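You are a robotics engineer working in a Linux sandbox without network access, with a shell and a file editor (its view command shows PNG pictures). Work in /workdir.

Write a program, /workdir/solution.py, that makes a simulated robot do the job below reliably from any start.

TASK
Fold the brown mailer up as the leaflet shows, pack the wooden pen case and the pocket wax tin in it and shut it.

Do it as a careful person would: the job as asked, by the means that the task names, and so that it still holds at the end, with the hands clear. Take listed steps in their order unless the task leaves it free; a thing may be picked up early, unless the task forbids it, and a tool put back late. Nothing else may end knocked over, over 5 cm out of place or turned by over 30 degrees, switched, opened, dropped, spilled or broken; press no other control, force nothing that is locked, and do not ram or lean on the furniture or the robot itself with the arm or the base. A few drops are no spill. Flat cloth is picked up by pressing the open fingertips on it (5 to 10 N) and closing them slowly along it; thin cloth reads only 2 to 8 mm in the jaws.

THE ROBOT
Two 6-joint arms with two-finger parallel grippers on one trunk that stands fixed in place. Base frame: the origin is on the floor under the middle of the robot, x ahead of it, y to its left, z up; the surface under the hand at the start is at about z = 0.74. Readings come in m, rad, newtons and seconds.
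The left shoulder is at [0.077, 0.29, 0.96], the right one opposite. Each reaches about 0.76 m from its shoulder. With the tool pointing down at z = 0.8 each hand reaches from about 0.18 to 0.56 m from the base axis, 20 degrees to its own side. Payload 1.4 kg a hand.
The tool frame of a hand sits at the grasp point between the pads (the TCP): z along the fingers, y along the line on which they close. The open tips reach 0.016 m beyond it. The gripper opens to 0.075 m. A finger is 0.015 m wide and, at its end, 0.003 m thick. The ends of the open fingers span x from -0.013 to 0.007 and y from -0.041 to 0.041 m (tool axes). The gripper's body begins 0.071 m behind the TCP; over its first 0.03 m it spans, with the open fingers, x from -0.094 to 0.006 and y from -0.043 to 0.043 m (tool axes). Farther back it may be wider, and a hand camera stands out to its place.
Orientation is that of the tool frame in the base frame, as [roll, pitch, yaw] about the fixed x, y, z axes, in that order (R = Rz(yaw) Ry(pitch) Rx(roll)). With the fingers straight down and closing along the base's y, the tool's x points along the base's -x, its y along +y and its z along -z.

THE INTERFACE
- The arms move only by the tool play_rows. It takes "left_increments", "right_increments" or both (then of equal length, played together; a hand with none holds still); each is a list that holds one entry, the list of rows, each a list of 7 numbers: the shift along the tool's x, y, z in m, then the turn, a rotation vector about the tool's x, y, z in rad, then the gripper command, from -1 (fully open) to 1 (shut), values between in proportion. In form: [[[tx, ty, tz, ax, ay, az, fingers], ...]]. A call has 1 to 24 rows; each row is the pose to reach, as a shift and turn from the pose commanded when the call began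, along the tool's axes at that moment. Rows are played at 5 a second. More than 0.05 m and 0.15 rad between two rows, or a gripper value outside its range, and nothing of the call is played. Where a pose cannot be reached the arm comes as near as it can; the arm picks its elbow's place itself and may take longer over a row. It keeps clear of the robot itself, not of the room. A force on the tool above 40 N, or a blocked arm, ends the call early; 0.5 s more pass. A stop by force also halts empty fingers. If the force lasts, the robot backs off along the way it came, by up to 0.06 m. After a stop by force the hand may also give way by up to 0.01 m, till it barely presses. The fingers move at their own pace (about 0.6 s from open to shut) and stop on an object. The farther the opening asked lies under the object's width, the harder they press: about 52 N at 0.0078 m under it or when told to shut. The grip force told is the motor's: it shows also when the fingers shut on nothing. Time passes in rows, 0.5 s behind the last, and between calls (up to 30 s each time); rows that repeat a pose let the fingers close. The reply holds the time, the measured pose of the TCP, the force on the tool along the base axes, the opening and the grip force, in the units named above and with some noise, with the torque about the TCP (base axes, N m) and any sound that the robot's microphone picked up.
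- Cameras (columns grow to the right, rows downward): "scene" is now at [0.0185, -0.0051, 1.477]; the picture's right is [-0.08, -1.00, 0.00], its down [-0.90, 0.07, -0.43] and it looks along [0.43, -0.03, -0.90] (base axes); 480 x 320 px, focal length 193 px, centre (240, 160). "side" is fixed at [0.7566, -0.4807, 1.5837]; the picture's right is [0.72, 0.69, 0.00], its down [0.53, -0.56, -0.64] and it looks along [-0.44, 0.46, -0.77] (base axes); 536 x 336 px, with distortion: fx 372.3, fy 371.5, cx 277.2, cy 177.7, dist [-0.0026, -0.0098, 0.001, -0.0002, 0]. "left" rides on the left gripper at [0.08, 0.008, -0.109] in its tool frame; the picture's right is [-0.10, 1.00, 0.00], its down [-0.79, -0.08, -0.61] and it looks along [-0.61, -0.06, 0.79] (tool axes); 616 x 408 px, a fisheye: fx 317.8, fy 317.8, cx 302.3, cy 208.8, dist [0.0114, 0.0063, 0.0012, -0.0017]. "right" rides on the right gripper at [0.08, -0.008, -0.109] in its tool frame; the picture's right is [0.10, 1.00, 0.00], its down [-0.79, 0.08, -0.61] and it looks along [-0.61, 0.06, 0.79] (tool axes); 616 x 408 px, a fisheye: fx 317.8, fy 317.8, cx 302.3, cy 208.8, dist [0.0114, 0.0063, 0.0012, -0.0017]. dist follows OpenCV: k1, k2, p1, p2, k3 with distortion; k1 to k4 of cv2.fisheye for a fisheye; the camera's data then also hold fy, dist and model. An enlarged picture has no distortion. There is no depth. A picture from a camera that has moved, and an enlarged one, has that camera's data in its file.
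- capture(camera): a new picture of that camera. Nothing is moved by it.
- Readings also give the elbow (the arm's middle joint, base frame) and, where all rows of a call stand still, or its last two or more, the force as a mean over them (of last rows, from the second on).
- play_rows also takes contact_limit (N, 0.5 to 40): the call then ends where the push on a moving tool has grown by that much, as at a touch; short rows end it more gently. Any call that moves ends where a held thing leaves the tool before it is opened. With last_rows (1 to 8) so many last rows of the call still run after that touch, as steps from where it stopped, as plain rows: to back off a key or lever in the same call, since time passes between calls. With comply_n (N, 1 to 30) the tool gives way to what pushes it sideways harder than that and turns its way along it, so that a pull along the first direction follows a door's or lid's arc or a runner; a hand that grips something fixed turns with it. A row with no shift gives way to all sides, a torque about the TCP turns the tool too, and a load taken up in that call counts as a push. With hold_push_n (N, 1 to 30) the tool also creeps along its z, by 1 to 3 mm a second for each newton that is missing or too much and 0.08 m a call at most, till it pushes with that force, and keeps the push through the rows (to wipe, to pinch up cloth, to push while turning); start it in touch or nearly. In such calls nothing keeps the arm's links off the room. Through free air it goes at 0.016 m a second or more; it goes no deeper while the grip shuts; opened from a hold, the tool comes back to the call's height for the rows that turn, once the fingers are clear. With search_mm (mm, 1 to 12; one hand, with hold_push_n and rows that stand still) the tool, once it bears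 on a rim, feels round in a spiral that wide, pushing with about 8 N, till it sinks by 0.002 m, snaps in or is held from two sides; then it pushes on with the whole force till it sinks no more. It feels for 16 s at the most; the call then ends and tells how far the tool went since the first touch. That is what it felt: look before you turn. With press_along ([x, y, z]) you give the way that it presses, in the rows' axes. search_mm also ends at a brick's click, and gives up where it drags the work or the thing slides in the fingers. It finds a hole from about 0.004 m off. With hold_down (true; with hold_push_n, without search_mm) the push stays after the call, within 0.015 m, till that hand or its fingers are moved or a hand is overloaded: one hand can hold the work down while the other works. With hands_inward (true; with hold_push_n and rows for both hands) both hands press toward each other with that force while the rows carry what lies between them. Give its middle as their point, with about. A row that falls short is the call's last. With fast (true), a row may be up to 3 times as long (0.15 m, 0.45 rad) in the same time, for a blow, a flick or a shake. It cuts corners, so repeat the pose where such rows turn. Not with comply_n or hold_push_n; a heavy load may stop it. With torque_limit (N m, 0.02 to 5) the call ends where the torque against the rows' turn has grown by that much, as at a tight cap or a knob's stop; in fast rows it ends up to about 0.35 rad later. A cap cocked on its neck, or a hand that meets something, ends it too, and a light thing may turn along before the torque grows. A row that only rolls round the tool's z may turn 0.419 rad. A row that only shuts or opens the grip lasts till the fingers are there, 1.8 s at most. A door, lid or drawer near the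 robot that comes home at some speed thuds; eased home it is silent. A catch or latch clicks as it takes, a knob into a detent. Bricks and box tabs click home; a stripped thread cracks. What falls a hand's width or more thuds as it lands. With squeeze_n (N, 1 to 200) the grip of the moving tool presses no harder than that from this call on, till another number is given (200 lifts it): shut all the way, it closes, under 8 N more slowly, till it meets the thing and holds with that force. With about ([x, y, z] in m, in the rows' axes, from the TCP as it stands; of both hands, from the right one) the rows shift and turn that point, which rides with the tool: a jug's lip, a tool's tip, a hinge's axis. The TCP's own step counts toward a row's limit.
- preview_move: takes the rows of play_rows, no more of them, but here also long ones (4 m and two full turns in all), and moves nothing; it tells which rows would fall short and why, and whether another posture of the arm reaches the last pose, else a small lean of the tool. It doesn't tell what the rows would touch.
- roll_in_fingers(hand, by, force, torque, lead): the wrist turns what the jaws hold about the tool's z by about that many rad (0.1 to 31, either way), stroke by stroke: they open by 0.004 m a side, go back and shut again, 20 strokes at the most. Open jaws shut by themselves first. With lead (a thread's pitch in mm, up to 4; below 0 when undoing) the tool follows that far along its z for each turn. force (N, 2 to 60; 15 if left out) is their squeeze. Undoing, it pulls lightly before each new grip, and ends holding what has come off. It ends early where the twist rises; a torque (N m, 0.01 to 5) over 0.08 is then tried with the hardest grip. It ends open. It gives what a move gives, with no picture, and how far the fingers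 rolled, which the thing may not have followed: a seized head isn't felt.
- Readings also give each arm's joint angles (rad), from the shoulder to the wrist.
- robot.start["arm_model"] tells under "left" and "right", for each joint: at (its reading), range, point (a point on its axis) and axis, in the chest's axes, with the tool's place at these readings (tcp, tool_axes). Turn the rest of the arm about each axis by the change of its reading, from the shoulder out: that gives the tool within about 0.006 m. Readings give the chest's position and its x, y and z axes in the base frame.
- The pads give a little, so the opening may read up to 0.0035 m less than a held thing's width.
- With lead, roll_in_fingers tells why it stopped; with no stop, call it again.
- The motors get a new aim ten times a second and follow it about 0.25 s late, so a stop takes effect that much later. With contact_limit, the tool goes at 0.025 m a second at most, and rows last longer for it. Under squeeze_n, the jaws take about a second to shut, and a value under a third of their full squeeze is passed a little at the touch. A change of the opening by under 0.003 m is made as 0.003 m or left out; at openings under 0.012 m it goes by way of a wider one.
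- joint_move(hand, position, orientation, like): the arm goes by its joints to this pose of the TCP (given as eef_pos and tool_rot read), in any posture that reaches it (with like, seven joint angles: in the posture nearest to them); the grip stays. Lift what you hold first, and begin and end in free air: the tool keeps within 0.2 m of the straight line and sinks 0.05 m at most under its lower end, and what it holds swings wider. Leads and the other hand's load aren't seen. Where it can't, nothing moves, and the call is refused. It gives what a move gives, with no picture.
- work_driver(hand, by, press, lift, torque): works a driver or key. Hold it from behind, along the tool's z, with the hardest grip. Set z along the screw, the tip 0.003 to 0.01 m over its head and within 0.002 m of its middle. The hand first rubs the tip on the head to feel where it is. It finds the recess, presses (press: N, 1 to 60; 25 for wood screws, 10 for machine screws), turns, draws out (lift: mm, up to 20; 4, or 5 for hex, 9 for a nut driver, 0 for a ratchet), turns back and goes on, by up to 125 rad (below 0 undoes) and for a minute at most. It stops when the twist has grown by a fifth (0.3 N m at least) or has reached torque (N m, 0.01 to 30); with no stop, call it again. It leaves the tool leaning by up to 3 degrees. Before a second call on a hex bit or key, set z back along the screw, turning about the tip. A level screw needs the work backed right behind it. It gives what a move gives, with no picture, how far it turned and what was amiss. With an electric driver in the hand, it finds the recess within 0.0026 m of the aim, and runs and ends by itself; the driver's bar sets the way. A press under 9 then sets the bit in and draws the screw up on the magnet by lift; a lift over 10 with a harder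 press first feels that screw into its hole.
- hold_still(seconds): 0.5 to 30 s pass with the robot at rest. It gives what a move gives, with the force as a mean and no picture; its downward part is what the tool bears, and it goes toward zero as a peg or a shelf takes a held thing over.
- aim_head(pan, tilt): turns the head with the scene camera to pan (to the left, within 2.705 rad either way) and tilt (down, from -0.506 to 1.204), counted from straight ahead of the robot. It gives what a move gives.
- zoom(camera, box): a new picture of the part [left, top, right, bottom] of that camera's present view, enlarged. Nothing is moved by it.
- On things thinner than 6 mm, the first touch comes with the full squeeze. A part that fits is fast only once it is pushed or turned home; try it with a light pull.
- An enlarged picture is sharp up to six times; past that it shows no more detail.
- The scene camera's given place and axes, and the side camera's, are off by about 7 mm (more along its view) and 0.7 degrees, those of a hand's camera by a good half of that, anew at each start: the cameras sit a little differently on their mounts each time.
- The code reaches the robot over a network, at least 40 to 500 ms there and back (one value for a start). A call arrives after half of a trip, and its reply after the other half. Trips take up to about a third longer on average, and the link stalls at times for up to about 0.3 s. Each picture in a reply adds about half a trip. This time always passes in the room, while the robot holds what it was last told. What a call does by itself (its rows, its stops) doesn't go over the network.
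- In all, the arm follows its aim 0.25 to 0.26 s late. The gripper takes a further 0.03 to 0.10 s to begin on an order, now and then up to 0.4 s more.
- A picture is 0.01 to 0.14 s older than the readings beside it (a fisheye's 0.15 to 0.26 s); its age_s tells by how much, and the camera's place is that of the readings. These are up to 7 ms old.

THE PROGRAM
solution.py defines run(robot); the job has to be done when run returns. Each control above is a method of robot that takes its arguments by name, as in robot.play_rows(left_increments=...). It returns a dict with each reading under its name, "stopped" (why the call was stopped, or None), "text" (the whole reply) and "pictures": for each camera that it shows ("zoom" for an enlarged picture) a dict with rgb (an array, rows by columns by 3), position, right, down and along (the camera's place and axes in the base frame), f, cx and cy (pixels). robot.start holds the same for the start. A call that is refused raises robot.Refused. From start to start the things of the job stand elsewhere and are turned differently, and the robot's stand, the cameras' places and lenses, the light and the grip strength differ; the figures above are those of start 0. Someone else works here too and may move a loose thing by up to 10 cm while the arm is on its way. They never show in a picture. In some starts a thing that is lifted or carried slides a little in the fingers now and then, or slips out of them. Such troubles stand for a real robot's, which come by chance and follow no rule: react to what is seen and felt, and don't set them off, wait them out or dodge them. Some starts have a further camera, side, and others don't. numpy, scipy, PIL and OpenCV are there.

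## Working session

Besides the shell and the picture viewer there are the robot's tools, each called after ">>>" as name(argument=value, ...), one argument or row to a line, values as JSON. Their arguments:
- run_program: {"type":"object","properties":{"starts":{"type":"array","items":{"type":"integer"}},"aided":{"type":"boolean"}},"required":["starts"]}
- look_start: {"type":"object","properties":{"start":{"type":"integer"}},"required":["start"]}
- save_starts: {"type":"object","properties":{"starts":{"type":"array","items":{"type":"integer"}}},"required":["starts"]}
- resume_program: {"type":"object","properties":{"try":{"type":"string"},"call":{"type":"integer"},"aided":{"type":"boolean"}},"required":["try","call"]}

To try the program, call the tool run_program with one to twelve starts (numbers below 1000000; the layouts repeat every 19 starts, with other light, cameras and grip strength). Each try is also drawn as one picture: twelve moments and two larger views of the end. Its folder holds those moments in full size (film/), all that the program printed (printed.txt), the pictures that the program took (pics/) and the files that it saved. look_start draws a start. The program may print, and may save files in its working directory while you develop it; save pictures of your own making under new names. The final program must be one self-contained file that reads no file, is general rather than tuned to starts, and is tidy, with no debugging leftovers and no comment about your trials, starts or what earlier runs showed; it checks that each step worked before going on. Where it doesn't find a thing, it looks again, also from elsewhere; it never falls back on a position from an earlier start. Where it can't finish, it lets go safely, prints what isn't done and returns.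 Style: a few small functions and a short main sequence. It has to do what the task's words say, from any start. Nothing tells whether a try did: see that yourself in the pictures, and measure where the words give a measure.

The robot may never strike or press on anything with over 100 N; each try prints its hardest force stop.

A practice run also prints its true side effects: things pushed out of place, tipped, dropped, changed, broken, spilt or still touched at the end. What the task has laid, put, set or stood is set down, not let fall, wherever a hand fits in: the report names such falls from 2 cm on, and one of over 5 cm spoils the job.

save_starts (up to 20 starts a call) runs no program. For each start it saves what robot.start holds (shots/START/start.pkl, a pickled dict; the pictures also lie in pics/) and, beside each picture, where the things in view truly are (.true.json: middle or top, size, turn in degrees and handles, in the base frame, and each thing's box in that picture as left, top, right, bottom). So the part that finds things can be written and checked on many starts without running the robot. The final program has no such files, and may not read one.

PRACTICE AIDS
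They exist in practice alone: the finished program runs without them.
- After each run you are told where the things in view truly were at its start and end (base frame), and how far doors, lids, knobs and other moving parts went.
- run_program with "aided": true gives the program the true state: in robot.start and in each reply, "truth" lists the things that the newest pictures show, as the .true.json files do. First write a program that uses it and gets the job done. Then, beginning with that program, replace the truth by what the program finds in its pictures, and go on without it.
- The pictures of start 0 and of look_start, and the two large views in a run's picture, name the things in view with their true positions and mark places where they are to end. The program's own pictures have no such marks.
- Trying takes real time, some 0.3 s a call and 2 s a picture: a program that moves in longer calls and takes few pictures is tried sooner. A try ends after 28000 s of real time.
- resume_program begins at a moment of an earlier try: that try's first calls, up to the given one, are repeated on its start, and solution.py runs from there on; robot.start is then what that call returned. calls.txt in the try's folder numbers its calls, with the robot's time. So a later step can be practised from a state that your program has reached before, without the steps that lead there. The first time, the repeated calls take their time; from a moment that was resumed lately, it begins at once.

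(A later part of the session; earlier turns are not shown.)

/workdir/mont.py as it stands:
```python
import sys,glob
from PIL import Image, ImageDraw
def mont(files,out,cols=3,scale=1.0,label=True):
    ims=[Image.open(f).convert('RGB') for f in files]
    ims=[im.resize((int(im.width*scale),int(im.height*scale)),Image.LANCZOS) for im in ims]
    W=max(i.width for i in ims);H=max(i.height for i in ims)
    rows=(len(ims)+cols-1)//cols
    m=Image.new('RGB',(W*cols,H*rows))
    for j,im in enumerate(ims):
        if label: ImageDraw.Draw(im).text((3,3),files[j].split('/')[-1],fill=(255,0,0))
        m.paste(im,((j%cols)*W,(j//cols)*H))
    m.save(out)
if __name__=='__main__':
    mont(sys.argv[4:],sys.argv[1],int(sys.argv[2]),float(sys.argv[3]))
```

View /workdir/my/a.png

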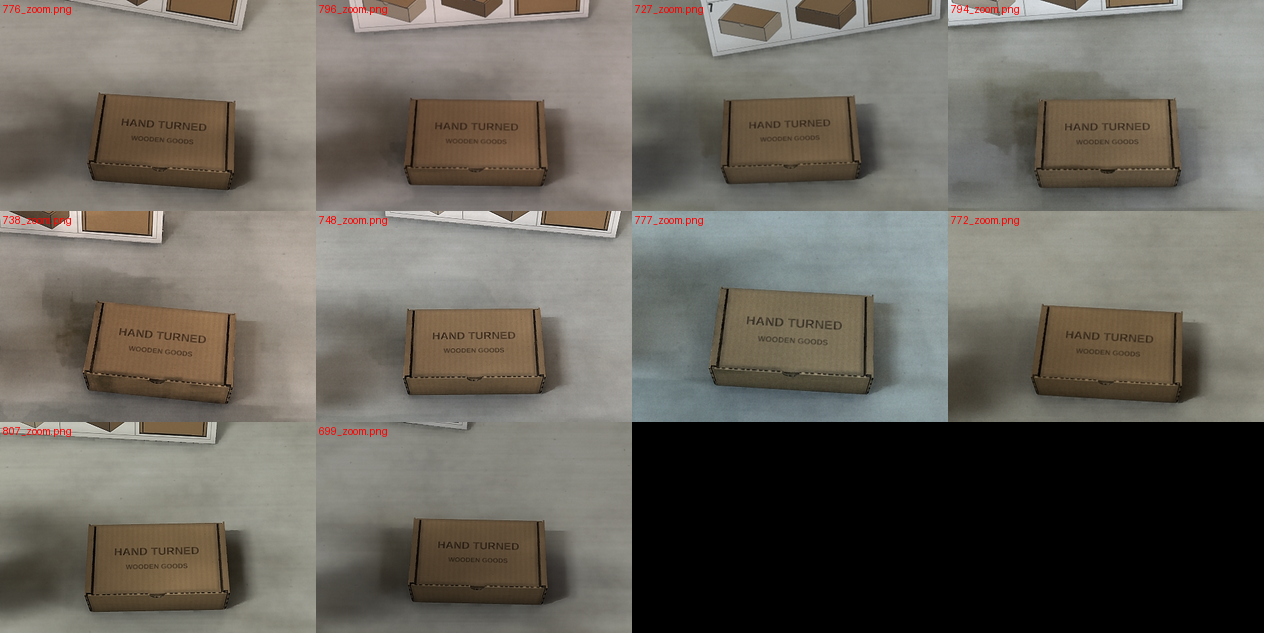

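>>> run_program(
  starts=[87,88,89,91,92,93,94,95,96],
)

```text
start 87: the program ran to its end; ended at 1448 s after 680 calls; force stops 0; side effects: none; picture: runs/108_start87/film.png
truly, at the start (base frame, m): brown mailer middle [0.319, -0.072, 0.741], turned -118.0 degrees; wooden pen case middle [0.482, -0.352, 0.749], turned 95.0 degrees; brown mailer inside top [0.322, -0.074, 0.743], turned -118.0 degrees; pocket wax tin middle [0.524, 0.225, 0.749], turned -117.0 degrees; brown mailer left front ear middle [0.299, 0.077, 0.741], turned to -0.0 degrees (shut 90.0, open 0.0); brown mailer left outer wall middle [0.38, 0.044, 0.741], turned to -0.0 degrees (shut 90.0, open 0.0); brown mailer left wall top middle [0.395, 0.074, 0.741], turned to 0.0 degrees (shut 90.0, open 0.0); brown mailer left inner wall middle [0.411, 0.104, 0.741], turned to 0.0 degrees (shut 90.0, open 0.0); brown mailer front wall middle [0.241, -0.031, 0.741], turned to 0.0 degrees (shut 90.0, open 0.0); brown mailer left back ear middle [0.452, -0.003, 0.741], turned to 0.0 degrees (shut 90.0, open 0.0); brown mailer back wall middle [0.397, -0.113, 0.741], turned to -0.0 degrees (shut 90.0, open 0.0); brown mailer left lid wing middle [0.526, -0.054, 0.741], turned to 0.0 degrees (shut 90.0, open 0.0); brown mailer right front ear middle [0.185, -0.141, 0.741], turned to -0.0 degrees (shut 90.0, open 0.0); brown mailer right outer wall middle [0.258, -0.189, 0.741], turned to -0.0 degrees (shut 90.0, open 0.0); brown mailer right inner wall middle [0.226, -0.248, 0.741], turned to 0.0 degrees (shut 90.0, open 0.0); brown mailer lid middle [0.473, -0.153, 0.741], turned to -0.0 degrees (shut 90.0, open 0.0)
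truly, at the end (base frame, m): brown mailer middle [0.399, 0.018, 0.741], turned -96.0 degrees; wooden pen case middle [0.433, 0.019, 0.752], turned -95.0 degrees; brown mailer inside top [0.403, 0.017, 0.743], turned -96.0 degrees; pocket wax tin middle [0.387, 0.016, 0.752], turned 163.0 degrees; brown mailer left front ear middle [0.378, 0.118, 0.771], turned to 89.5 degrees (shut 90.0, open 0.0); brown mailer left wall top middle [0.41, 0.115, 0.803], turned to 87.5 degrees (shut 90.0, open 0.0); brown mailer right wall top middle [0.388, -0.079, 0.802], turned to 92.8 degrees (shut 90.0, open 0.0); brown mailer left outer wall middle [0.41, 0.118, 0.772], turned to 89.5 degrees (shut 90.0, open 0.0); brown mailer right outer wall middle [0.388, -0.083, 0.772], turned to 89.6 degrees (shut 90.0, open 0.0); brown mailer left inner wall middle [0.409, 0.111, 0.773], turned to 91.8 degrees (shut 90.0, open 0.0); brown mailer left lid wing middle [0.409, 0.104, 0.778], turned to 97.6 degrees (shut 90.0, open 0.0); brown mailer right inner wall middle [0.388, -0.076, 0.772], turned to 86.5 degrees (shut 90.0, open 0.0); brown mailer right lid wing middle [0.39, -0.068, 0.778], turned to 97.5 degrees (shut 90.0, open 0.0); brown mailer right back ear middle [0.419, -0.083, 0.77], turned to 89.5 degrees (shut 90.0, open 0.0); brown mailer left back ear middle [0.441, 0.111, 0.77], turned to 89.5 degrees (shut 90.0, open 0.0)
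truly, parts that move: brown mailer left front ear turns from 90 (shut) to 0 (open) degrees: -0 at the start, -27.7 to 150.2 on the way, 89.5 at the end; brown mailer left outer wall turns from 90 (shut) to 0 (open) degrees: -0 at the start, -0 to 90.4 on the way, 89.5 at the end; brown mailer left wall top turns from 90 (shut) to 0 (open) degrees: 0 at the start, -0.1 to 98 on the way, 87.5 at the end; brown mailer left inner wall turns from 90 (shut) to 0 (open) degrees: 0 at the start, 0 to 110.2 on the way, 91.8 at the end; brown mailer front wall turns from 90 (shut) to 0 (open) degrees: 0 at the start, 0 to 146.8 on the way, 89.4 at the end; brown mailer left back ear turns from 90 (shut) to 0 (open) degrees: 0 at the start, -26.1 to 148.6 on the way, 89.5 at the end; brown mailer back wall turns from 90 (shut) to 0 (open) degrees: -0 at the start, -0.2 to 145.8 on the way, 90.9 at the end; brown mailer left lid wing turns from 90 (shut) to 0 (open) degrees: 0 at the start, -7.6 to 172 on the way, 97.6 at the end

start 88: the program ran to its end; ended at 1396 s after 713 calls; force stops 0; side effects: none; picture: runs/108_start88/film.png
truly, at the start (base frame, m): brown mailer middle [0.409, -0.02, 0.741], turned -69.0 degrees; wooden pen case middle [0.356, -0.307, 0.749], turned -23.0 degrees; brown mailer inside top [0.413, -0.018, 0.743], turned -69.0 degrees; pocket wax tin middle [0.475, 0.335, 0.749], turned 130.0 degrees; brown mailer front wall middle [0.327, -0.051, 0.741], turned to 0.0 degrees (shut 90.0, open 0.0); brown mailer right front ear middle [0.371, -0.165, 0.741], turned to -0.0 degrees (shut 90.0, open 0.0); brown mailer right outer wall middle [0.455, -0.143, 0.741], turned to -0.0 degrees (shut 90.0, open 0.0); brown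 mailer right wall top middle [0.467, -0.175, 0.741], turned to 0.0 degrees (shut 90.0, open 0.0); brown mailer left front ear middle [0.284, 0.064, 0.741], turned to -0.0 degrees (shut 90.0, open 0.0); brown mailer right inner wall middle [0.479, -0.206, 0.741], turned to 0.0 degrees (shut 90.0, open 0.0); brown mailer back wall middle [0.491, 0.011, 0.741], turned to -0.0 degrees (shut 90.0, open 0.0); brown mailer left outer wall middle [0.362, 0.103, 0.741], turned to -0.0 degrees (shut 90.0, open 0.0); brown mailer right back ear middle [0.533, -0.104, 0.741], turned to 0.0 degrees (shut 90.0, open 0.0); brown mailer left wall top middle [0.35, 0.135, 0.741], turned to 0.0 degrees (shut 90.0, open 0.0); brown mailer left back ear middle [0.447, 0.126, 0.741], turned to 0.0 degrees (shut 90.0, open 0.0); brown mailer left inner wall middle [0.339, 0.166, 0.741], turned to 0.0 degrees (shut 90.0, open 0.0)
truly, at the end (base frame, m): brown mailer middle [0.392, -0.003, 0.741], turned -94.0 degrees; wooden pen case middle [0.429, -0.002, 0.752], turned 87.0 degrees; brown mailer inside top [0.396, -0.003, 0.743], turned -94.0 degrees; pocket wax tin middle [0.38, -0.003, 0.752], turned 21.0 degrees; brown mailer right wall top middle [0.386, -0.1, 0.802], turned to 92.4 degrees (shut 90.0, open 0.0); brown mailer right front ear middle [0.353, -0.098, 0.771], turned to 89.5 degrees (shut 90.0, open 0.0); brown mailer right outer wall middle [0.385, -0.103, 0.772], turned to 89.6 degrees (shut 90.0, open 0.0); brown mailer left wall top middle [0.399, 0.095, 0.802], turned to 92.4 degrees (shut 90.0, open 0.0); brown mailer left front ear middle [0.367, 0.097, 0.771], turned to 89.5 degrees (shut 90.0, open 0.0); brown mailer right inner wall middle [0.386, -0.096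, 0.772], turned to 86.9 degrees (shut 90.0, open 0.0); brown mailer right lid wing middle [0.387, -0.09, 0.778], turned to 95.2 degrees (shut 90.0, open 0.0); brown mailer right back ear middle [0.417, -0.102, 0.77], turned to 89.5 degrees (shut 90.0, open 0.0); brown mailer left outer wall middle [0.399, 0.098, 0.772], turned to 89.6 degrees (shut 90.0, open 0.0); brown mailer left inner wall middle [0.399, 0.091, 0.772], turned to 86.9 degrees (shut 90.0, open 0.0); brown mailer left lid wing middle [0.399, 0.085, 0.778], turned to 94.6 degrees (shut 90.0, open 0.0); brown mailer left back ear middle [0.431, 0.093, 0.77], turned to 89.5 degrees (shut 90.0, open 0.0)
truly, parts that move: brown mailer front wall turns from 90 (shut) to 0 (open) degrees: 0 at the start, 0 to 146.3 on the way, 89.4 at the end; brown mailer right front ear turns from 90 (shut) to 0 (open) degrees: -0 at the start, -27.7 to 147.4 on the way, 89.5 at the end; brown mailer right outer wall turns from 90 (shut) to 0 (open) degrees: -0 at the start, -0 to 90.4 on the way, 89.6 at the end; brown mailer right wall top turns from 90 (shut) to 0 (open) degrees: 0 at the start, 0 to 99.2 on the way, 92.4 at the end; brown mailer left front ear turns from 90 (shut) to 0 (open) degrees: -0 at the start, -27.7 to 148.4 on the way, 89.5 at the end; brown mailer right inner wall turns from 90 (shut) to 0 (open) degrees: 0 at the start, 0 to 110.3 on the way, 86.9 at the end; brown mailer back wall turns from 90 (shut) to 0 (open) degrees: -0 at the start, -0 to 145.4 on the way, 90.9 at the end; brown mailer left outer wall turns from 90 (shut) to 0 (open) degrees: -0 at the start, -0 to 90.4 on the way, 89.6 at the end

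start 89: the program ran to its end; ended at 1387 s after 708 calls; force stops 0; side effects: none; picture: runs/108_start89/film.png
truly, at the start (base frame, m): brown mailer middle [0.351, -0.037, 0.741], turned -113.0 degrees; wooden pen case middle [0.497, -0.336, 0.749], turned -144.0 degrees; brown mailer inside top [0.355, -0.039, 0.743], turned -113.0 degrees; pocket wax tin middle [0.355, 0.334, 0.749], turned 133.0 degrees; brown mailer left front ear middle [0.321, 0.11, 0.741], turned to -0.0 degrees (shut 90.0, open 0.0); brown mailer front wall middle [0.271, -0.002, 0.741], turned to 0.0 degrees (shut 90.0, open 0.0); brown mailer left outer wall middle [0.404, 0.083, 0.741], turned to -0.0 degrees (shut 90.0, open 0.0); brown mailer left wall top middle [0.417, 0.115, 0.741], turned to 0.0 degrees (shut 90.0, open 0.0); brown mailer left inner wall middle [0.431, 0.145, 0.741], turned to 0.0 degrees (shut 90.0, open 0.0); brown mailer right inner wall middle [0.272, -0.219, 0.741], turned to 0.0 degrees (shut 90.0, open 0.0); brown mailer right front ear middle [0.223, -0.115, 0.741], turned to -0.0 degrees (shut 90.0, open 0.0); brown mailer left back ear middle [0.48, 0.041, 0.741], turned to 0.0 degrees (shut 90.0, open 0.0); brown mailer back wall middle [0.432, -0.072, 0.741], turned to -0.0 degrees (shut 90.0, open 0.0); brown mailer right wall top middle [0.286, -0.189, 0.741], turned to 0.0 degrees (shut 90.0, open 0.0); brown mailer right outer wall middle [0.299, -0.158, 0.741], turned to -0.0 degrees (shut 90.0, open 0.0); brown mailer right back ear middle [0.382, -0.184, 0.741], turned to 0.0 degrees (shut 90.0, open 0.0)
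truly, at the end (base frame, m): brown mailer middle [0.396, 0.003, 0.741], turned -93.0 degrees; wooden pen case middle [0.432, 0.003, 0.752], turned -92.0 degrees; brown mailer inside top [0.4, 0.003, 0.743], turned -93.0 degrees; pocket wax tin middle [0.385, 0.005, 0.752], turned -53.0 degrees; brown mailer left wall top middle [0.401, 0.101, 0.803], turned to 87.6 degrees (shut 90.0, open 0.0); brown mailer right wall top middle [0.39, -0.095, 0.802], turned to 92.2 degrees (shut 90.0, open 0.0); brown mailer left front ear middle [0.369, 0.102, 0.771], turned to 89.5 degrees (shut 90.0, open 0.0); brown mailer right front ear middle [0.357, -0.092, 0.771], turned to 89.5 degrees (shut 90.0, open 0.0); brown mailer right outer wall middle [0.389, -0.098, 0.772], turned to 89.6 degrees (shut 90.0, open 0.0); brown mailer left outer wall middle [0.402, 0.104, 0.772], turned to 89.5 degrees (shut 90.0, open 0.0); brown mailer left inner wall middle [0.401, 0.097, 0.773], turned to 91.8 degrees (shut 90.0, open 0.0); brown mailer right inner wall middle [0.39, -0.091, 0.772], turned to 87.1 degrees (shut 90.0, open 0.0); brown mailer left lid wing middle [0.402, 0.09, 0.778], turned to 95.7 degrees (shut 90.0, open 0.0); brown mailer right lid wing middle [0.391, -0.084, 0.778], turned to 95.7 degrees (shut 90.0, open 0.0); brown mailer right back ear middle [0.421, -0.096, 0.77], turned to 89.5 degrees (shut 90.0, open 0.0); brown mailer left back ear middle [0.433, 0.099, 0.77], turned to 89.5 degrees (shut 90.0, open 0.0)
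truly, parts that move: brown mailer left front ear turns from 90 (shut) to 0 (open) degrees: -0 at the start, -27.9 to 148.7 on the way, 89.5 at the end; brown mailer front wall turns from 90 (shut) to 0 (open) degrees: 0 at the start, 0 to 146.8 on the way, 89.4 at the end; brown mailer left outer wall turns from 90 (shut) to 0 (open) degrees: -0 at the start, -0 to 90.4 on the way, 89.5 at the end; brown mailer left wall top turns from 90 (shut) to 0 (open) degrees: 0 at the start, 0 to 91.3 on the way, 87.6 at the end; brown mailer left inner wall turns from 90 (shut) to 0 (open) degrees: 0 at the start, 0 to 110.3 on the way, 91.8 at the end; brown mailer right inner wall turns from 90 (shut) to 0 (open) degrees: 0 at the start, -0.3 to 108.6 on the way, 87.1 at the end; brown mailer right front ear turns from 90 (shut) to 0 (open) degrees: -0 at the start, -27.9 to 154 on the way, 89.5 at the end; brown mailer left back ear turns from 90 (shut) to 0 (open) degrees: 0 at the start, -19.6 to 150.7 on the way, 89.5 at the end
Broke off setting the tin aside: the tin is no longer where it was

start 91: the program ran to its end; ended at 1301 s after 646 calls; force stops 0; side effects: none; picture: runs/108_start91/film.png
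truly, at the start (base frame, m): brown mailer middle [0.349, 0.056, 0.741], turned -104.0 degrees; wooden pen case middle [0.527, -0.205, 0.749], turned 79.0 degrees; brown mailer inside top [0.353, 0.055, 0.743], turned -104.0 degrees; pocket wax tin middle [0.469, 0.436, 0.749], turned -19.0 degrees; brown mailer right inner wall middle [0.303, -0.137, 0.741], turned to 0.0 degrees (shut 90.0, open 0.0); brown mailer right wall top middle [0.311, -0.105, 0.741], turned to 0.0 degrees (shut 90.0, open 0.0); brown mailer left inner wall middle [0.396, 0.249, 0.741], turned to 0.0 degrees (shut 90.0, open 0.0); brown mailer right outer wall middle [0.319, -0.072, 0.741], turned to -0.0 degrees (shut 90.0, open 0.0); brown mailer right back ear middle [0.405, -0.084, 0.741], turned to 0.0 degrees (shut 90.0, open 0.0); brown mailer left wall top middle [0.388, 0.217, 0.741], turned to 0.0 degrees (shut 90.0, open 0.0); brown mailer left front ear middle [0.294, 0.196, 0.741], turned to -0.0 degrees (shut 90.0, open 0.0); brown mailer right front ear middle [0.236, -0.043, 0.741], turned to -0.0 degrees (shut 90.0, open 0.0); brown mailer right lid wing middle [0.493, -0.094, 0.741], turned to 0.0 degrees (shut 90.0, open 0.0); brown mailer left outer wall middle [0.38, 0.184, 0.741], turned to -0.0 degrees (shut 90.0, open 0.0)
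truly, at the end (base frame, m): brown mailer middle [0.407, -0.009, 0.741], turned -93.0 degrees; wooden pen case middle [0.443, -0.008, 0.752], turned 88.0 degrees; brown mailer inside top [0.411, -0.009, 0.743], turned -93.0 degrees; pocket wax tin middle [0.39, -0.009, 0.752], turned -50.0 degrees; brown mailer left wall top middle [0.412, 0.089, 0.802], turned to 92.7 degrees (shut 90.0, open 0.0); brown mailer right wall top middle [0.401, -0.106, 0.802], turned to 91.8 degrees (shut 90.0, open 0.0); brown mailer left front ear middle [0.38, 0.091, 0.771], turned to 89.5 degrees (shut 90.0, open 0.0); brown mailer right front ear middle [0.369, -0.104, 0.771], turned to 89.5 degrees (shut 90.0, open 0.0); brown mailer left outer wall middle [0.412, 0.092, 0.772], turned to 89.6 degrees (shut 90.0, open 0.0); brown mailer right outer wall middle [0.401, -0.11, 0.772], turned to 89.6 degrees (shut 90.0, open 0.0); brown mailer left inner wall middle [0.412, 0.085, 0.772], turned to 86.6 degrees (shut 90.0, open 0.0); brown mailer right inner wall middle [0.401, -0.102, 0.772], turned to 87.5 degrees (shut 90.0, open 0.0); brown mailer left lid wing middle [0.412, 0.078, 0.778], turned to 95.8 degrees (shut 90.0, open 0.0); brown mailer right lid wing middle [0.402, -0.096, 0.778], turned to 95.8 degrees (shut 90.0, open 0.0); brown mailer right back ear middle [0.432, -0.108, 0.77], turned to 89.5 degrees (shut 90.0, open 0.0); brown mailer left back ear middle [0.443, 0.087, 0.77], turned to 89.5 degrees (shut 90.0, open 0.0)
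truly, parts that move: brown mailer right inner wall turns from 90 (shut) to 0 (open) degrees: 0 at the start, 0 to 111.3 on the way, 87.5 at the end; brown mailer right wall top turns from 90 (shut) to 0 (open) degrees: 0 at the start, 0 to 99.3 on the way, 91.8 at the end; brown mailer left inner wall turns from 90 (shut) to 0 (open) degrees: 0 at the start, 0 to 110.8 on the way, 86.6 at the end; brown mailer right outer wall turns from 90 (shut) to 0 (open) degrees: -0 at the start, -0 to 90.4 on the way, 89.6 at the end; brown mailer right back ear turns from 90 (shut) to 0 (open) degrees: 0 at the start, -27.9 to 152.9 on the way, 89.5 at the end; brown mailer left wall top turns from 90 (shut) to 0 (open) degrees: 0 at the start, 0 to 98.3 on the way, 92.7 at the end; brown mailer left front ear turns from 90 (shut) to 0 (open) degrees: -0 at the start, -25.2 to 152.2 on the way, 89.5 at the end; brown mailer right front ear turns from 90 (shut) to 0 (open) degrees: -0 at the start, -25.2 to 144.8 on the way, 89.5 at the end

start 92: the program ran to its end; ended at 1420 s after 675 calls; force stops 0; side effects: none; picture: runs/108_start92/film.png
truly, at the start (base frame, m): brown mailer middle [0.491, -0.049, 0.741], turned 88.0 degrees; wooden pen case middle [0.369, -0.378, 0.749], turned 63.0 degrees; brown mailer inside top [0.487, -0.049, 0.743], turned 88.0 degrees; pocket wax tin middle [0.549, 0.339, 0.749], turned 68.0 degrees; brown mailer right lid wing middle [0.319, 0.069, 0.741], turned to 0.0 degrees (shut 90.0, open 0.0); brown mailer right back ear middle [0.408, 0.077, 0.741], turned to 0.0 degrees (shut 90.0, open 0.0); brown mailer left lid wing middle [0.312, -0.155, 0.741], turned to 0.0 degrees (shut 90.0, open 0.0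); brown mailer lid middle [0.316, -0.043, 0.741], turned to -0.0 degrees (shut 90.0, open 0.0); brown mailer left back ear middle [0.4, -0.169, 0.741], turned to 0.0 degrees (shut 90.0, open 0.0); brown mailer right wall top middle [0.496, 0.116, 0.741], turned to 0.0 degrees (shut 90.0, open 0.0); brown mailer right inner wall middle [0.497, 0.149, 0.741], turned to 0.0 degrees (shut 90.0, open 0.0); brown mailer tuck flap middle [0.234, -0.04, 0.741], turned to -0.0 degrees (shut 90.0, open 0.0); brown mailer right outer wall middle [0.495, 0.082, 0.741], turned to -0.0 degrees (shut 90.0, open 0.0); brown mailer back wall middle [0.402, -0.046, 0.741], turned to -0.0 degrees (shut 90.0, open 0.0); brown mailer left outer wall middle [0.486, -0.18, 0.741], turned to -0.0 degrees (shut 90.0, open 0.0); brown mailer left wall top middle [0.485, -0.214, 0.741], turned to 0.0 degrees (shut 90.0, open 0.0)
truly, at the end (base frame, m): brown mailer middle [0.402, -0.011, 0.741], turned -95.0 degrees; wooden pen case middle [0.438, -0.011, 0.752], turned 86.0 degrees; brown mailer inside top [0.406, -0.011, 0.743], turned -95.0 degrees; pocket wax tin middle [0.39, -0.009, 0.752], turned -22.0 degrees; brown mailer right wall top middle [0.394, -0.108, 0.802], turned to 92.1 degrees (shut 90.0, open 0.0); brown mailer right front ear middle [0.362, -0.105, 0.771], turned to 89.5 degrees (shut 90.0, open 0.0); brown mailer left wall top middle [0.41, 0.087, 0.803], turned to 87.9 degrees (shut 90.0, open 0.0); brown mailer left front ear middle [0.377, 0.089, 0.771], turned to 89.5 degrees (shut 90.0, open 0.0); brown mailer right outer wall middle [0.394, -0.111, 0.772], turned to 89.6 degrees (shut 90.0, open 0.0); brown mailer right inner wall middle [0.394, -0.104,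 0.772], turned to 87.2 degrees (shut 90.0, open 0.0); brown mailer left outer wall middle [0.41, 0.09, 0.772], turned to 89.5 degrees (shut 90.0, open 0.0); brown mailer right lid wing middle [0.395, -0.098, 0.778], turned to 96.3 degrees (shut 90.0, open 0.0); brown mailer left inner wall middle [0.409, 0.083, 0.773], turned to 91.4 degrees (shut 90.0, open 0.0); brown mailer right back ear middle [0.425, -0.111, 0.77], turned to 89.5 degrees (shut 90.0, open 0.0); brown mailer left lid wing middle [0.409, 0.075, 0.778], turned to 97.9 degrees (shut 90.0, open 0.0); brown mailer left back ear middle [0.441, 0.084, 0.77], turned to 89.5 degrees (shut 90.0, open 0.0)
truly, parts that move: brown mailer right lid wing turns from 90 (shut) to 0 (open) degrees: 0 at the start, -7 to 172 on the way, 96.3 at the end; brown mailer right back ear turns from 90 (shut) to 0 (open) degrees: 0 at the start, -19.7 to 152.7 on the way, 89.5 at the end; brown mailer left lid wing turns from 90 (shut) to 0 (open) degrees: 0 at the start, 0 to 172 on the way, 97.9 at the end; brown mailer lid turns from 90 (shut) to 0 (open) degrees: -0 at the start, -45 to 91.4 on the way, 91.4 at the end; brown mailer left back ear turns from 90 (shut) to 0 (open) degrees: 0 at the start, -19.7 to 150.2 on the way, 89.5 at the end; brown mailer right wall top turns from 90 (shut) to 0 (open) degrees: 0 at the start, 0 to 99.4 on the way, 92.1 at the end; brown mailer right inner wall turns from 90 (shut) to 0 (open) degrees: 0 at the start, 0 to 110 on the way, 87.2 at the end; brown mailer tuck flap turns from 90 (shut) to 0 (open) degrees: -0 at the start, -14.2 to 121.4 on the way, 88.2 at the end

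start 93: the program ran to its end; ended at 1250 s after 653 calls; force stops 0; side effects: none; picture: runs/108_start93/film.png
truly, at the start (base frame, m): brown mailer middle [0.389, 0.115, 0.741], turned -136.0 degrees; wooden pen case middle [0.376, -0.15, 0.749], turned 111.0 degrees; brown mailer inside top [0.391, 0.113, 0.743], turned -136.0 degrees; pocket wax tin middle [0.313, 0.411, 0.749], turned 109.0 degrees; brown mailer right wall top middle [0.27, 0.0, 0.741], turned to 0.0 degrees (shut 90.0, open 0.0); brown mailer right inner wall middle [0.246, -0.023, 0.741], turned to 0.0 degrees (shut 90.0, open 0.0); brown mailer right outer wall middle [0.294, 0.024, 0.741], turned to -0.0 degrees (shut 90.0, open 0.0); brown mailer right back ear middle [0.36, -0.032, 0.741], turned to 0.0 degrees (shut 90.0, open 0.0); brown mailer right front ear middle [0.24, 0.092, 0.741], turned to -0.0 degrees (shut 90.0, open 0.0); brown mailer right lid wing middle [0.43, -0.088, 0.741], turned to 0.0 degrees (shut 90.0, open 0.0); brown mailer back wall middle [0.45, 0.052, 0.741], turned to -0.0 degrees (shut 90.0, open 0.0); brown mailer front wall middle [0.328, 0.179, 0.741], turned to 0.0 degrees (shut 90.0, open 0.0); brown mailer lid middle [0.51, -0.01, 0.741], turned to -0.0 degrees (shut 90.0, open 0.0); brown mailer left outer wall middle [0.483, 0.207, 0.741], turned to -0.0 degrees (shut 90.0, open 0.0); brown mailer tuck flap middle [0.567, -0.07, 0.741], turned to -0.0 degrees (shut 90.0, open 0.0); brown mailer left back ear middle [0.537, 0.138, 0.741], turned to 0.0 degrees (shut 90.0, open 0.0)
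truly, at the end (base frame, m): brown mailer middle [0.404, 0.021, 0.741], turned -88.0 degrees; wooden pen case middle [0.439, 0.021, 0.752], turned 91.0 degrees; brown mailer inside top [0.408, 0.021, 0.743], turned -88.0 degrees; pocket wax tin middle [0.387, 0.02, 0.752], turned -87.0 degrees; brown mailer left wall top middle [0.401, 0.119, 0.803], turned to 87.3 degrees (shut 90.0, open 0.0); brown mailer left front ear middle [0.369, 0.118, 0.771], turned to 89.5 degrees (shut 90.0, open 0.0); brown mailer left outer wall middle [0.401, 0.122, 0.772], turned to 89.6 degrees (shut 90.0, open 0.0); brown mailer left inner wall middle [0.401, 0.115, 0.773], turned to 92.0 degrees (shut 90.0, open 0.0); brown mailer left lid wing middle [0.402, 0.108, 0.778], turned to 96.6 degrees (shut 90.0, open 0.0); brown mailer right wall top middle [0.406, -0.076, 0.802], turned to 92.3 degrees (shut 90.0, open 0.0); brown mailer right front ear middle [0.374, -0.077, 0.771], turned to 89.5 degrees (shut 90.0, open 0.0); brown mailer left back ear middle [0.433, 0.12, 0.77], turned to 89.5 degrees (shut 90.0, open 0.0); brown mailer right outer wall middle [0.406, -0.08, 0.772], turned to 89.6 degrees (shut 90.0, open 0.0); brown mailer right inner wall middle [0.406, -0.073, 0.772], turned to 87.0 degrees (shut 90.0, open 0.0); brown mailer right lid wing middle [0.407, -0.065, 0.778], turned to 97.5 degrees (shut 90.0, open 0.0); brown mailer right back ear middle [0.438, -0.076, 0.77], turned to 89.5 degrees (shut 90.0, open 0.0)
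truly, parts that move: brown mailer right wall top turns from 90 (shut) to 0 (open) degrees: 0 at the start, 0 to 99 on the way, 92.3 at the end; brown mailer right inner wall turns from 90 (shut) to 0 (open) degrees: 0 at the start, 0 to 110.5 on the way, 87 at the end; brown mailer right outer wall turns from 90 (shut) to 0 (open) degrees: -0 at the start, -0 to 90.4 on the way, 89.6 at the end; brown mailer right back ear turns from 90 (shut) to 0 (open) degrees: 0 at the start, -20.4 to 152.6 on the way, 89.5 at the end; brown mailer right front ear turns from 90 (shut) to 0 (open) degrees: -0 at the start, -32.4 to 151.7 on the way, 89.5 at the end; brown mailer right lid wing turns from 90 (shut) to 0 (open) degrees: 0 at the start, 0 to 172 on the way, 97.5 at the end; brown mailer back wall turns from 90 (shut) to 0 (open) degrees: -0 at the start, -0 to 143.7 on the way, 90.9 at the end; brown mailer front wall turns from 90 (shut) to 0 (open) degrees: 0 at the start, 0 to 147.9 on the way, 89.4 at the end

start 94: the program ran to its end; ended at 1258 s after 672 calls; force stops 1, the hardest at 40 N; side effects: none; picture: runs/108_start94/film.png
truly, at the start (base frame, m): brown mailer middle [0.333, 0.007, 0.741], turned -122.0 degrees; wooden pen case middle [0.516, -0.309, 0.749], turned 93.0 degrees; brown mailer inside top [0.336, 0.005, 0.743], turned -122.0 degrees; pocket wax tin middle [0.429, 0.295, 0.749], turned -140.0 degrees; brown mailer right lid wing middle [0.423, -0.18, 0.741], turned to 0.0 degrees (shut 90.0, open 0.0); brown mailer left inner wall middle [0.437, 0.176, 0.741], turned to 0.0 degrees (shut 90.0, open 0.0); brown mailer left front ear middle [0.323, 0.157, 0.741], turned to -0.0 degrees (shut 90.0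, open 0.0); brown mailer right inner wall middle [0.229, -0.162, 0.741], turned to 0.0 degrees (shut 90.0, open 0.0); brown mailer right back ear middle [0.342, -0.143, 0.741], turned to 0.0 degrees (shut 90.0, open 0.0); brown mailer left wall top middle [0.419, 0.148, 0.741], turned to 0.0 degrees (shut 90.0, open 0.0); brown mailer right wall top middle [0.246, -0.134, 0.741], turned to 0.0 degrees (shut 90.0, open 0.0)
truly, at the end (base frame, m): brown mailer middle [0.403, 0.015, 0.741], turned -91.0 degrees; wooden pen case middle [0.439, 0.016, 0.752], turned -90.0 degrees; brown mailer inside top [0.407, 0.015, 0.743], turned -91.0 degrees; pocket wax tin middle [0.395, 0.017, 0.752], turned 172.0 degrees; brown mailer left wall top middle [0.404, 0.113, 0.802], turned to 92.4 degrees (shut 90.0, open 0.0); brown mailer left front ear middle [0.372, 0.113, 0.771], turned to 89.5 degrees (shut 90.0, open 0.0); brown mailer left outer wall middle [0.404, 0.116, 0.772], turned to 89.6 degrees (shut 90.0, open 0.0); brown mailer right wall top middle [0.402, -0.083, 0.802], turned to 92.7 degrees (shut 90.0, open 0.0); brown mailer left inner wall middle [0.404, 0.109, 0.772], turned to 86.9 degrees (shut 90.0, open 0.0); brown mailer left lid wing middle [0.405, 0.102, 0.778], turned to 95.6 degrees (shut 90.0, open 0.0); brown mailer right outer wall middle [0.402, -0.086, 0.772], turned to 89.6 degrees (shut 90.0, open 0.0); brown mailer left back ear middle [0.436, 0.112, 0.77], turned to 89.5 degrees (shut 90.0, open 0.0); brown mailer right inner wall middle [0.402, -0.079, 0.772], turned to 86.6 degrees (shut 90.0, open 0.0); brown mailer right lid wing middle [0.402, -0.072, 0.778], turned to 95.4 degrees (shut 90.0, open 0.0); brown mailer right back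 ear middle [0.433, -0.083, 0.77], turned to 89.5 degrees (shut 90.0, open 0.0)
truly, parts that move: brown mailer right lid wing turns from 90 (shut) to 0 (open) degrees: 0 at the start, 0 to 172 on the way, 95.4 at the end; brown mailer left inner wall turns from 90 (shut) to 0 (open) degrees: 0 at the start, 0 to 110.2 on the way, 86.9 at the end; brown mailer left front ear turns from 90 (shut) to 0 (open) degrees: -0 at the start, -27.4 to 150.3 on the way, 89.5 at the end; brown mailer right inner wall turns from 90 (shut) to 0 (open) degrees: 0 at the start, -0.3 to 108.6 on the way, 86.6 at the end; brown mailer right back ear turns from 90 (shut) to 0 (open) degrees: 0 at the start, -20.1 to 151.6 on the way, 89.5 at the end; brown mailer left wall top turns from 90 (shut) to 0 (open) degrees: 0 at the start, 0 to 94.9 on the way, 92.4 at the end; brown mailer right wall top turns from 90 (shut) to 0 (open) degrees: 0 at the start, -0.4 to 99.2 on the way, 92.7 at the end; brown mailer right outer wall turns from 90 (shut) to 0 (open) degrees: -0 at the start, -0 to 90.4 on the way, 89.6 at the end
Broke off moving: stopped in row 2 (left hand): the force on the tool passed its limit a

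start 95: the program ran to its end; ended at 1412 s after 690 calls; force stops 0; side effects: none; picture: runs/108_start95/film.png
truly, at the start (base frame, m): brown mailer middle [0.368, -0.059, 0.741], turned 118.0 degrees; wooden pen case middle [0.342, -0.305, 0.749], turned 48.0 degrees; brown mailer inside top [0.365, -0.061, 0.743], turned 118.0 degrees; pocket wax tin middle [0.373, 0.333, 0.749], turned -54.0 degrees; brown mailer right inner wall middle [0.274, 0.116, 0.741], turned to 0.0 degrees (shut 90.0, open 0.0); brown mailer right wall top middle [0.289, 0.087, 0.741], turned to 0.0 degrees (shut 90.0, open 0.0); brown mailer left lid wing middle [0.268, -0.241, 0.741], turned to 0.0 degrees (shut 90.0, open 0.0); brown mailer left back ear middle [0.351, -0.208, 0.741], turned to 0.0 degrees (shut 90.0, open 0.0); brown mailer right outer wall middle [0.306, 0.057, 0.741], turned to -0.0 degrees (shut 90.0, open 0.0); brown mailer lid middle [0.215, -0.142, 0.741], turned to -0.0 degrees (shut 90.0, open 0.0); brown mailer back wall middle [0.291, -0.101, 0.741], turned to -0.0 degrees (shut 90.0, open 0.0); brown mailer right back ear middle [0.233, 0.008, 0.741], turned to 0.0 degrees (shut 90.0, open 0.0); brown mailer right front ear middle [0.386, 0.091, 0.741], turned to -0.0 degrees (shut 90.0, open 0.0); brown mailer tuck flap middle [0.142, -0.181, 0.741], turned to -0.0 degrees (shut 90.0, open 0.0); brown mailer left outer wall middle [0.431, -0.174, 0.741], turned to -0.0 degrees (shut 90.0, open 0.0); brown mailer left wall top middle [0.447, -0.204, 0.741], turned to 0.0 degrees (shut 90.0, open 0.0)
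truly, at the end (base frame, m): brown mailer middle [0.398, 0.001, 0.741], turned -94.0 degrees; wooden pen case middle [0.433, -0.001, 0.752], turned 86.0 degrees; brown mailer inside top [0.402, 0.001, 0.743], turned -94.0 degrees; pocket wax tin middle [0.382, 0.006, 0.752], turned 121.0 degrees; brown mailer left wall top middle [0.405, 0.099, 0.802], turned to 92.3 degrees (shut 90.0, open 0.0); brown mailer left front ear middle [0.372, 0.101, 0.771], turned to 89.5 degrees (shut 90.0, open 0.0); brown mailer right wall top middle [0.391, -0.096, 0.802], turned to 91.0 degrees (shut 90.0, open 0.0); brown mailer left outer wall middle [0.405, 0.102, 0.772], turned to 89.6 degrees (shut 90.0, open 0.0); brown mailer right front ear middle [0.359, -0.094, 0.771], turned to 89.5 degrees (shut 90.0, open 0.0); brown mailer right outer wall middle [0.391, -0.1, 0.772], turned to 89.6 degrees (shut 90.0, open 0.0); brown mailer left inner wall middle [0.404, 0.095, 0.772], turned to 87.0 degrees (shut 90.0, open 0.0); brown mailer left lid wing middle [0.404, 0.088, 0.778], turned to 96.6 degrees (shut 90.0, open 0.0); brown mailer right inner wall middle [0.392, -0.092, 0.772], turned to 88.3 degrees (shut 90.0, open 0.0); brown mailer right lid wing middle [0.393, -0.085, 0.778], turned to 98.2 degrees (shut 90.0, open 0.0); brown mailer left back ear middle [0.436, 0.097, 0.77], turned to 89.5 degrees (shut 90.0, open 0.0); brown mailer right back ear middle [0.423, -0.098, 0.77], turned to 89.5 degrees (shut 90.0, open 0.0)
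truly, parts that move: brown mailer right inner wall turns from 90 (shut) to 0 (open) degrees: 0 at the start, -0.1 to 107.6 on the way, 88.3 at the end; brown mailer right wall top turns from 90 (shut) to 0 (open) degrees: 0 at the start, 0 to 99.6 on the way, 91 at the end; brown mailer left lid wing turns from 90 (shut) to 0 (open) degrees: 0 at the start, -7.2 to 172 on the way, 96.6 at the end; brown mailer left back ear turns from 90 (shut) to 0 (open) degrees: 0 at the start, -24.9 to 150.7 on the way, 89.5 at the end; brown mailer right outer wall turns from 90 (shut) to 0 (open) degrees: -0 at the start, -0 to 90.4 on the way, 89.6 at the end; brown mailer lid turns from 90 (shut) to 0 (open) degrees: -0 at the start, -45.9 to 91.3 on the way, 91.3 at the end; brown mailer back wall turns from 90 (shut) to 0 (open) degrees: -0 at the start, -0 to 145.5 on the way, 91 at the end; brown mailer right back ear turns from 90 (shut) to 0 (open) degrees: 0 at the start, -24.9 to 155.4 on the way, 89.5 at the end

start 96: the program ran to its end; ended at 1434 s after 746 calls; force stops 3, the hardest at 43 N; side effects: none; picture: runs/108_start96/film.png
truly, at the start (base frame, m): brown mailer middle [0.46, -0.001, 0.741], turned -90.0 degrees; wooden pen case middle [0.541, -0.45, 0.749], turned -139.0 degrees; brown mailer inside top [0.464, -0.001, 0.743], turned -90.0 degrees; pocket wax tin middle [0.59, 0.239, 0.749], turned 50.0 degrees; brown mailer right front ear middle [0.374, -0.125, 0.741], turned to -0.0 degrees (shut 90.0, open 0.0); brown mailer right inner wall middle [0.46, -0.2, 0.741], turned to 0.0 degrees (shut 90.0, open 0.0); brown mailer right wall top middle [0.46, -0.167, 0.741], turned to 0.0 degrees (shut 90.0,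 open 0.0); brown mailer right outer wall middle [0.46, -0.133, 0.741], turned to -0.0 degrees (shut 90.0, open 0.0); brown mailer front wall middle [0.372, -0.002, 0.741], turned to 0.0 degrees (shut 90.0, open 0.0); brown mailer right back ear middle [0.547, -0.124, 0.741], turned to 0.0 degrees (shut 90.0, open 0.0); brown mailer back wall middle [0.548, -0.001, 0.741], turned to -0.0 degrees (shut 90.0, open 0.0); brown mailer right lid wing middle [0.635, -0.113, 0.741], turned to 0.0 degrees (shut 90.0, open 0.0); brown mailer left front ear middle [0.373, 0.121, 0.741], turned to -0.0 degrees (shut 90.0, open 0.0); brown mailer left inner wall middle [0.46, 0.197, 0.741], turned to 0.0 degrees (shut 90.0, open 0.0); brown mailer left outer wall middle [0.46, 0.13, 0.741], turned to -0.0 degrees (shut 90.0, open 0.0); brown mailer lid middle [0.634, -0.001, 0.741], turned to -0.0 degrees (shut 90.0, open 0.0)
truly, at the end (base frame, m): brown mailer middle [0.377, 0.006, 0.741], turned -92.0 degrees; wooden pen case middle [0.414, 0.002, 0.752], turned -92.0 degrees; brown mailer inside top [0.381, 0.006, 0.743], turned -92.0 degrees; pocket wax tin middle [0.369, 0.006, 0.752], turned -45.0 degrees; brown mailer right wall top middle [0.374, -0.092, 0.802], turned to 92.4 degrees (shut 90.0, open 0.0); brown mailer left wall top middle [0.38, 0.104, 0.802], turned to 92.4 degrees (shut 90.0, open 0.0); brown mailer left front ear middle [0.348, 0.105, 0.771], turned to 89.5 degrees (shut 90.0, open 0.0); brown mailer right front ear middle [0.342, -0.091, 0.771], turned to 89.5 degrees (shut 90.0, open 0.0); brown mailer right outer wall middle [0.374, -0.095, 0.772], turned to 89.6 degrees (shut 90.0, open 0.0); brown mailer left outer wall middle [0.38, 0.107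, 0.772], turned to 89.6 degrees (shut 90.0, open 0.0); brown mailer right inner wall middle [0.374, -0.088, 0.772], turned to 86.9 degrees (shut 90.0, open 0.0); brown mailer left inner wall middle [0.38, 0.1, 0.772], turned to 86.9 degrees (shut 90.0, open 0.0); brown mailer right lid wing middle [0.375, -0.081, 0.778], turned to 95.5 degrees (shut 90.0, open 0.0); brown mailer left lid wing middle [0.38, 0.093, 0.778], turned to 95.4 degrees (shut 90.0, open 0.0); brown mailer right back ear middle [0.405, -0.093, 0.77], turned to 89.5 degrees (shut 90.0, open 0.0); brown mailer left back ear middle [0.411, 0.103, 0.77], turned to 89.5 degrees (shut 90.0, open 0.0)
truly, parts that move: brown mailer right front ear turns from 90 (shut) to 0 (open) degrees: -0 at the start, -28 to 144.3 on the way, 89.5 at the end; brown mailer right inner wall turns from 90 (shut) to 0 (open) degrees: 0 at the start, -0.2 to 108 on the way, 86.9 at the end; brown mailer right wall top turns from 90 (shut) to 0 (open) degrees: 0 at the start, -0.3 to 99.6 on the way, 92.4 at the end; brown mailer right outer wall turns from 90 (shut) to 0 (open) degrees: -0 at the start, -1.6 to 90.4 on the way, 89.6 at the end; brown mailer front wall turns from 90 (shut) to 0 (open) degrees: 0 at the start, 0 to 147.3 on the way, 89.2 at the end; brown mailer right back ear turns from 90 (shut) to 0 (open) degrees: 0 at the start, -27.9 to 152.9 on the way, 89.5 at the end; brown mailer back wall turns from 90 (shut) to 0 (open) degrees: -0 at the start, -0.2 to 146.7 on the way, 91.2 at the end; brown mailer right lid wing turns from 90 (shut) to 0 (open) degrees: 0 at the start, -0.1 to 172 on the way, 95.5 at the end
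Broke off lifting the front: stopped in row 1 (left hand): the force on the tool passed its limit a
Broke off lifting the front: stopped in row 1 (left hand): the force on the tool passed its limit a
Broke off lifting the front: stopped in row 1 (left hand): the force on the tool passed its limit a
```

```bash
cd /workdir && cmp solution.py old/final_v2.py && echo same && for d in runs/108_*; do echo "== $d"; cat $d/printed.txt | cut -c1-300; done; python3 mont.py my/b.png 3 0.8 $(for d in runs/108_*; do ls $d/pics/*zoom.png | sort -V | tail -1; done); grep -n -i "stop" runs/108_start94/calls.txt | head; head -5 runs/108_start94/calls.txt
```

```text
same
== runs/108_start87
== runs/108_start88
== runs/108_start89
Broke off setting the tin aside: the tin is no longer where it was
== runs/108_start91
== runs/108_start92
== runs/108_start93
== runs/108_start94
Broke off moving: stopped in row 2 (left hand): the force on the tool passed its limit a
== runs/108_start95
== runs/108_start96
Broke off lifting the front: stopped in row 1 (left hand): the force on the tool passed its limit a
Broke off lifting the front: stopped in row 1 (left hand): the force on the tool passed its limit a
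Broke off lifting the front: stopped in row 1 (left hand): the force on the tool passed its limit a
1 2.8 s play_rows
2 3.6 s joint_move
3 4.4 s joint_move
4 5.5 s aim_head
5 7.1 s hold_still
```

View /workdir/my/b.png

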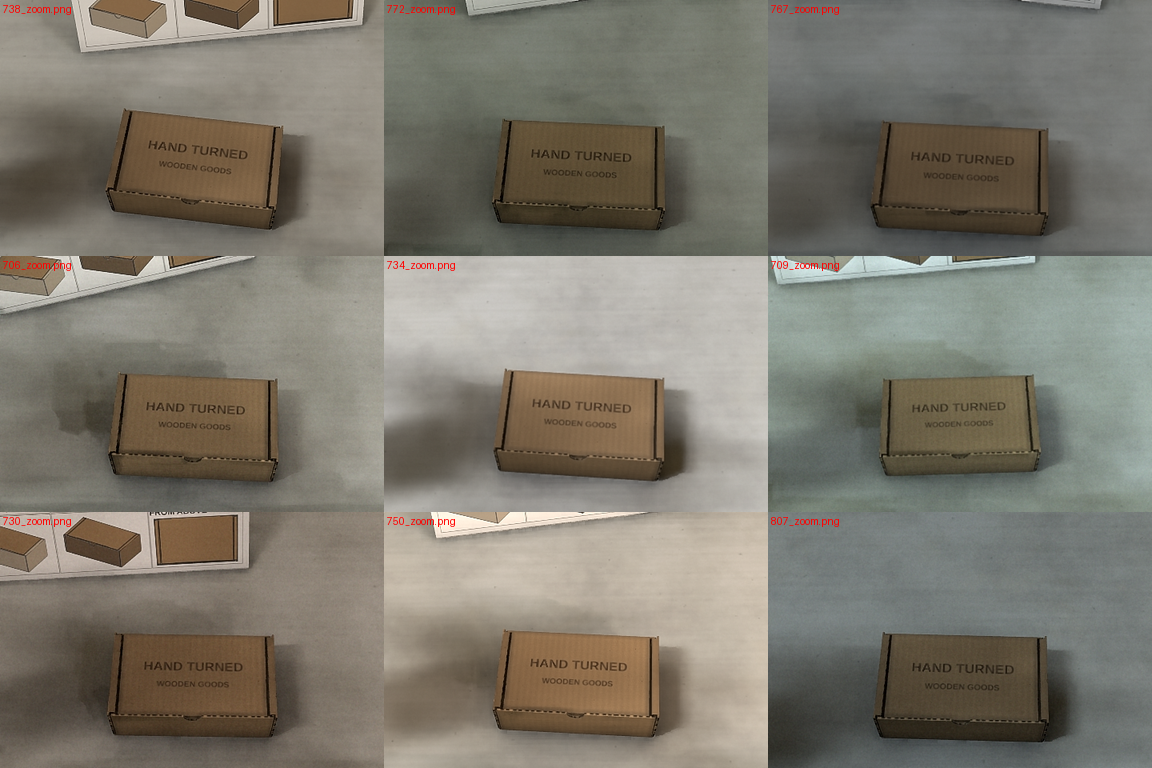

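View /workdir/runs/108_start94/film.png

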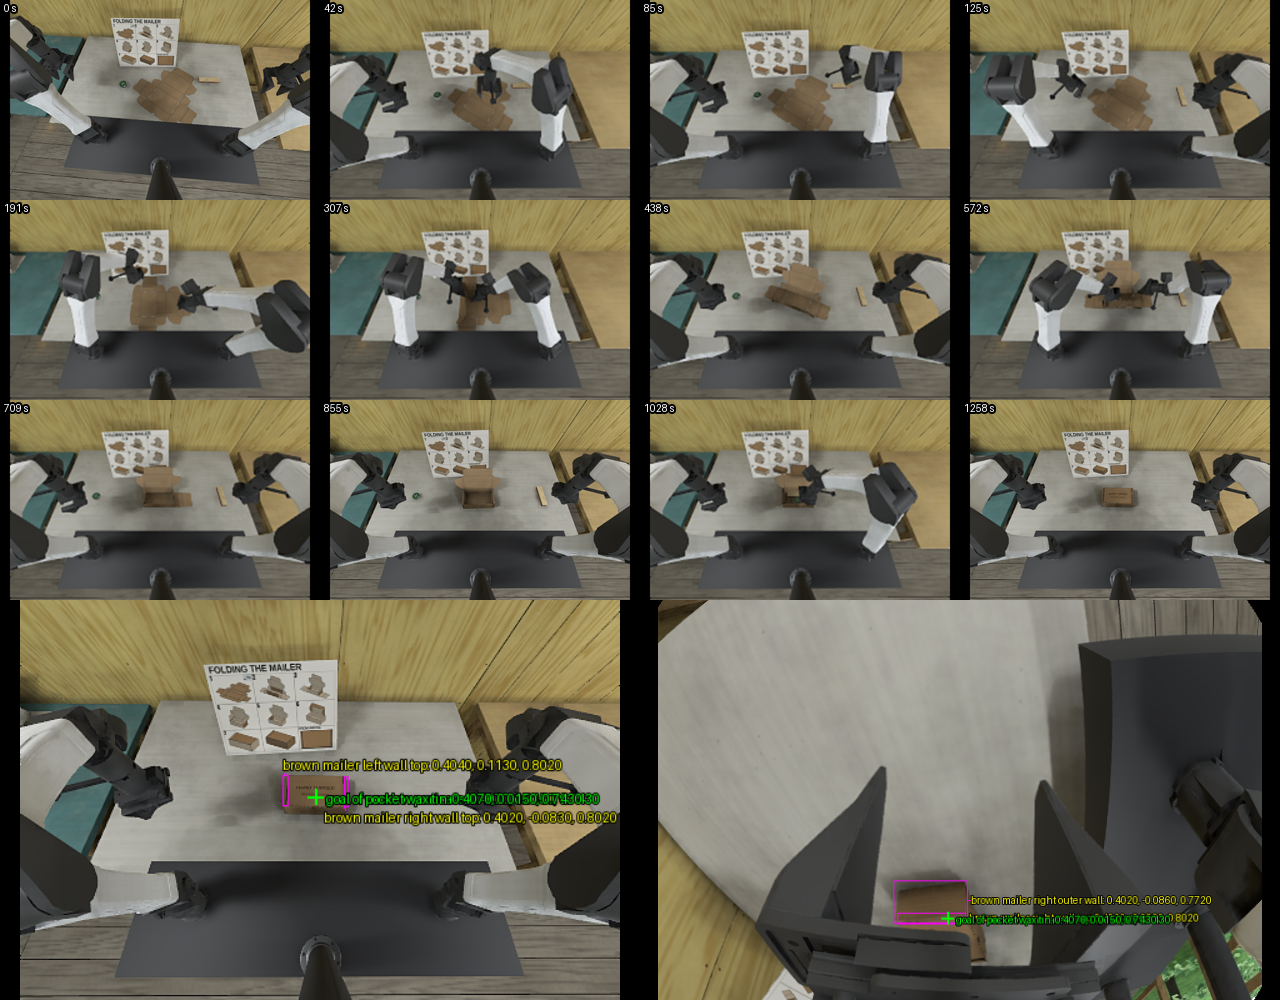

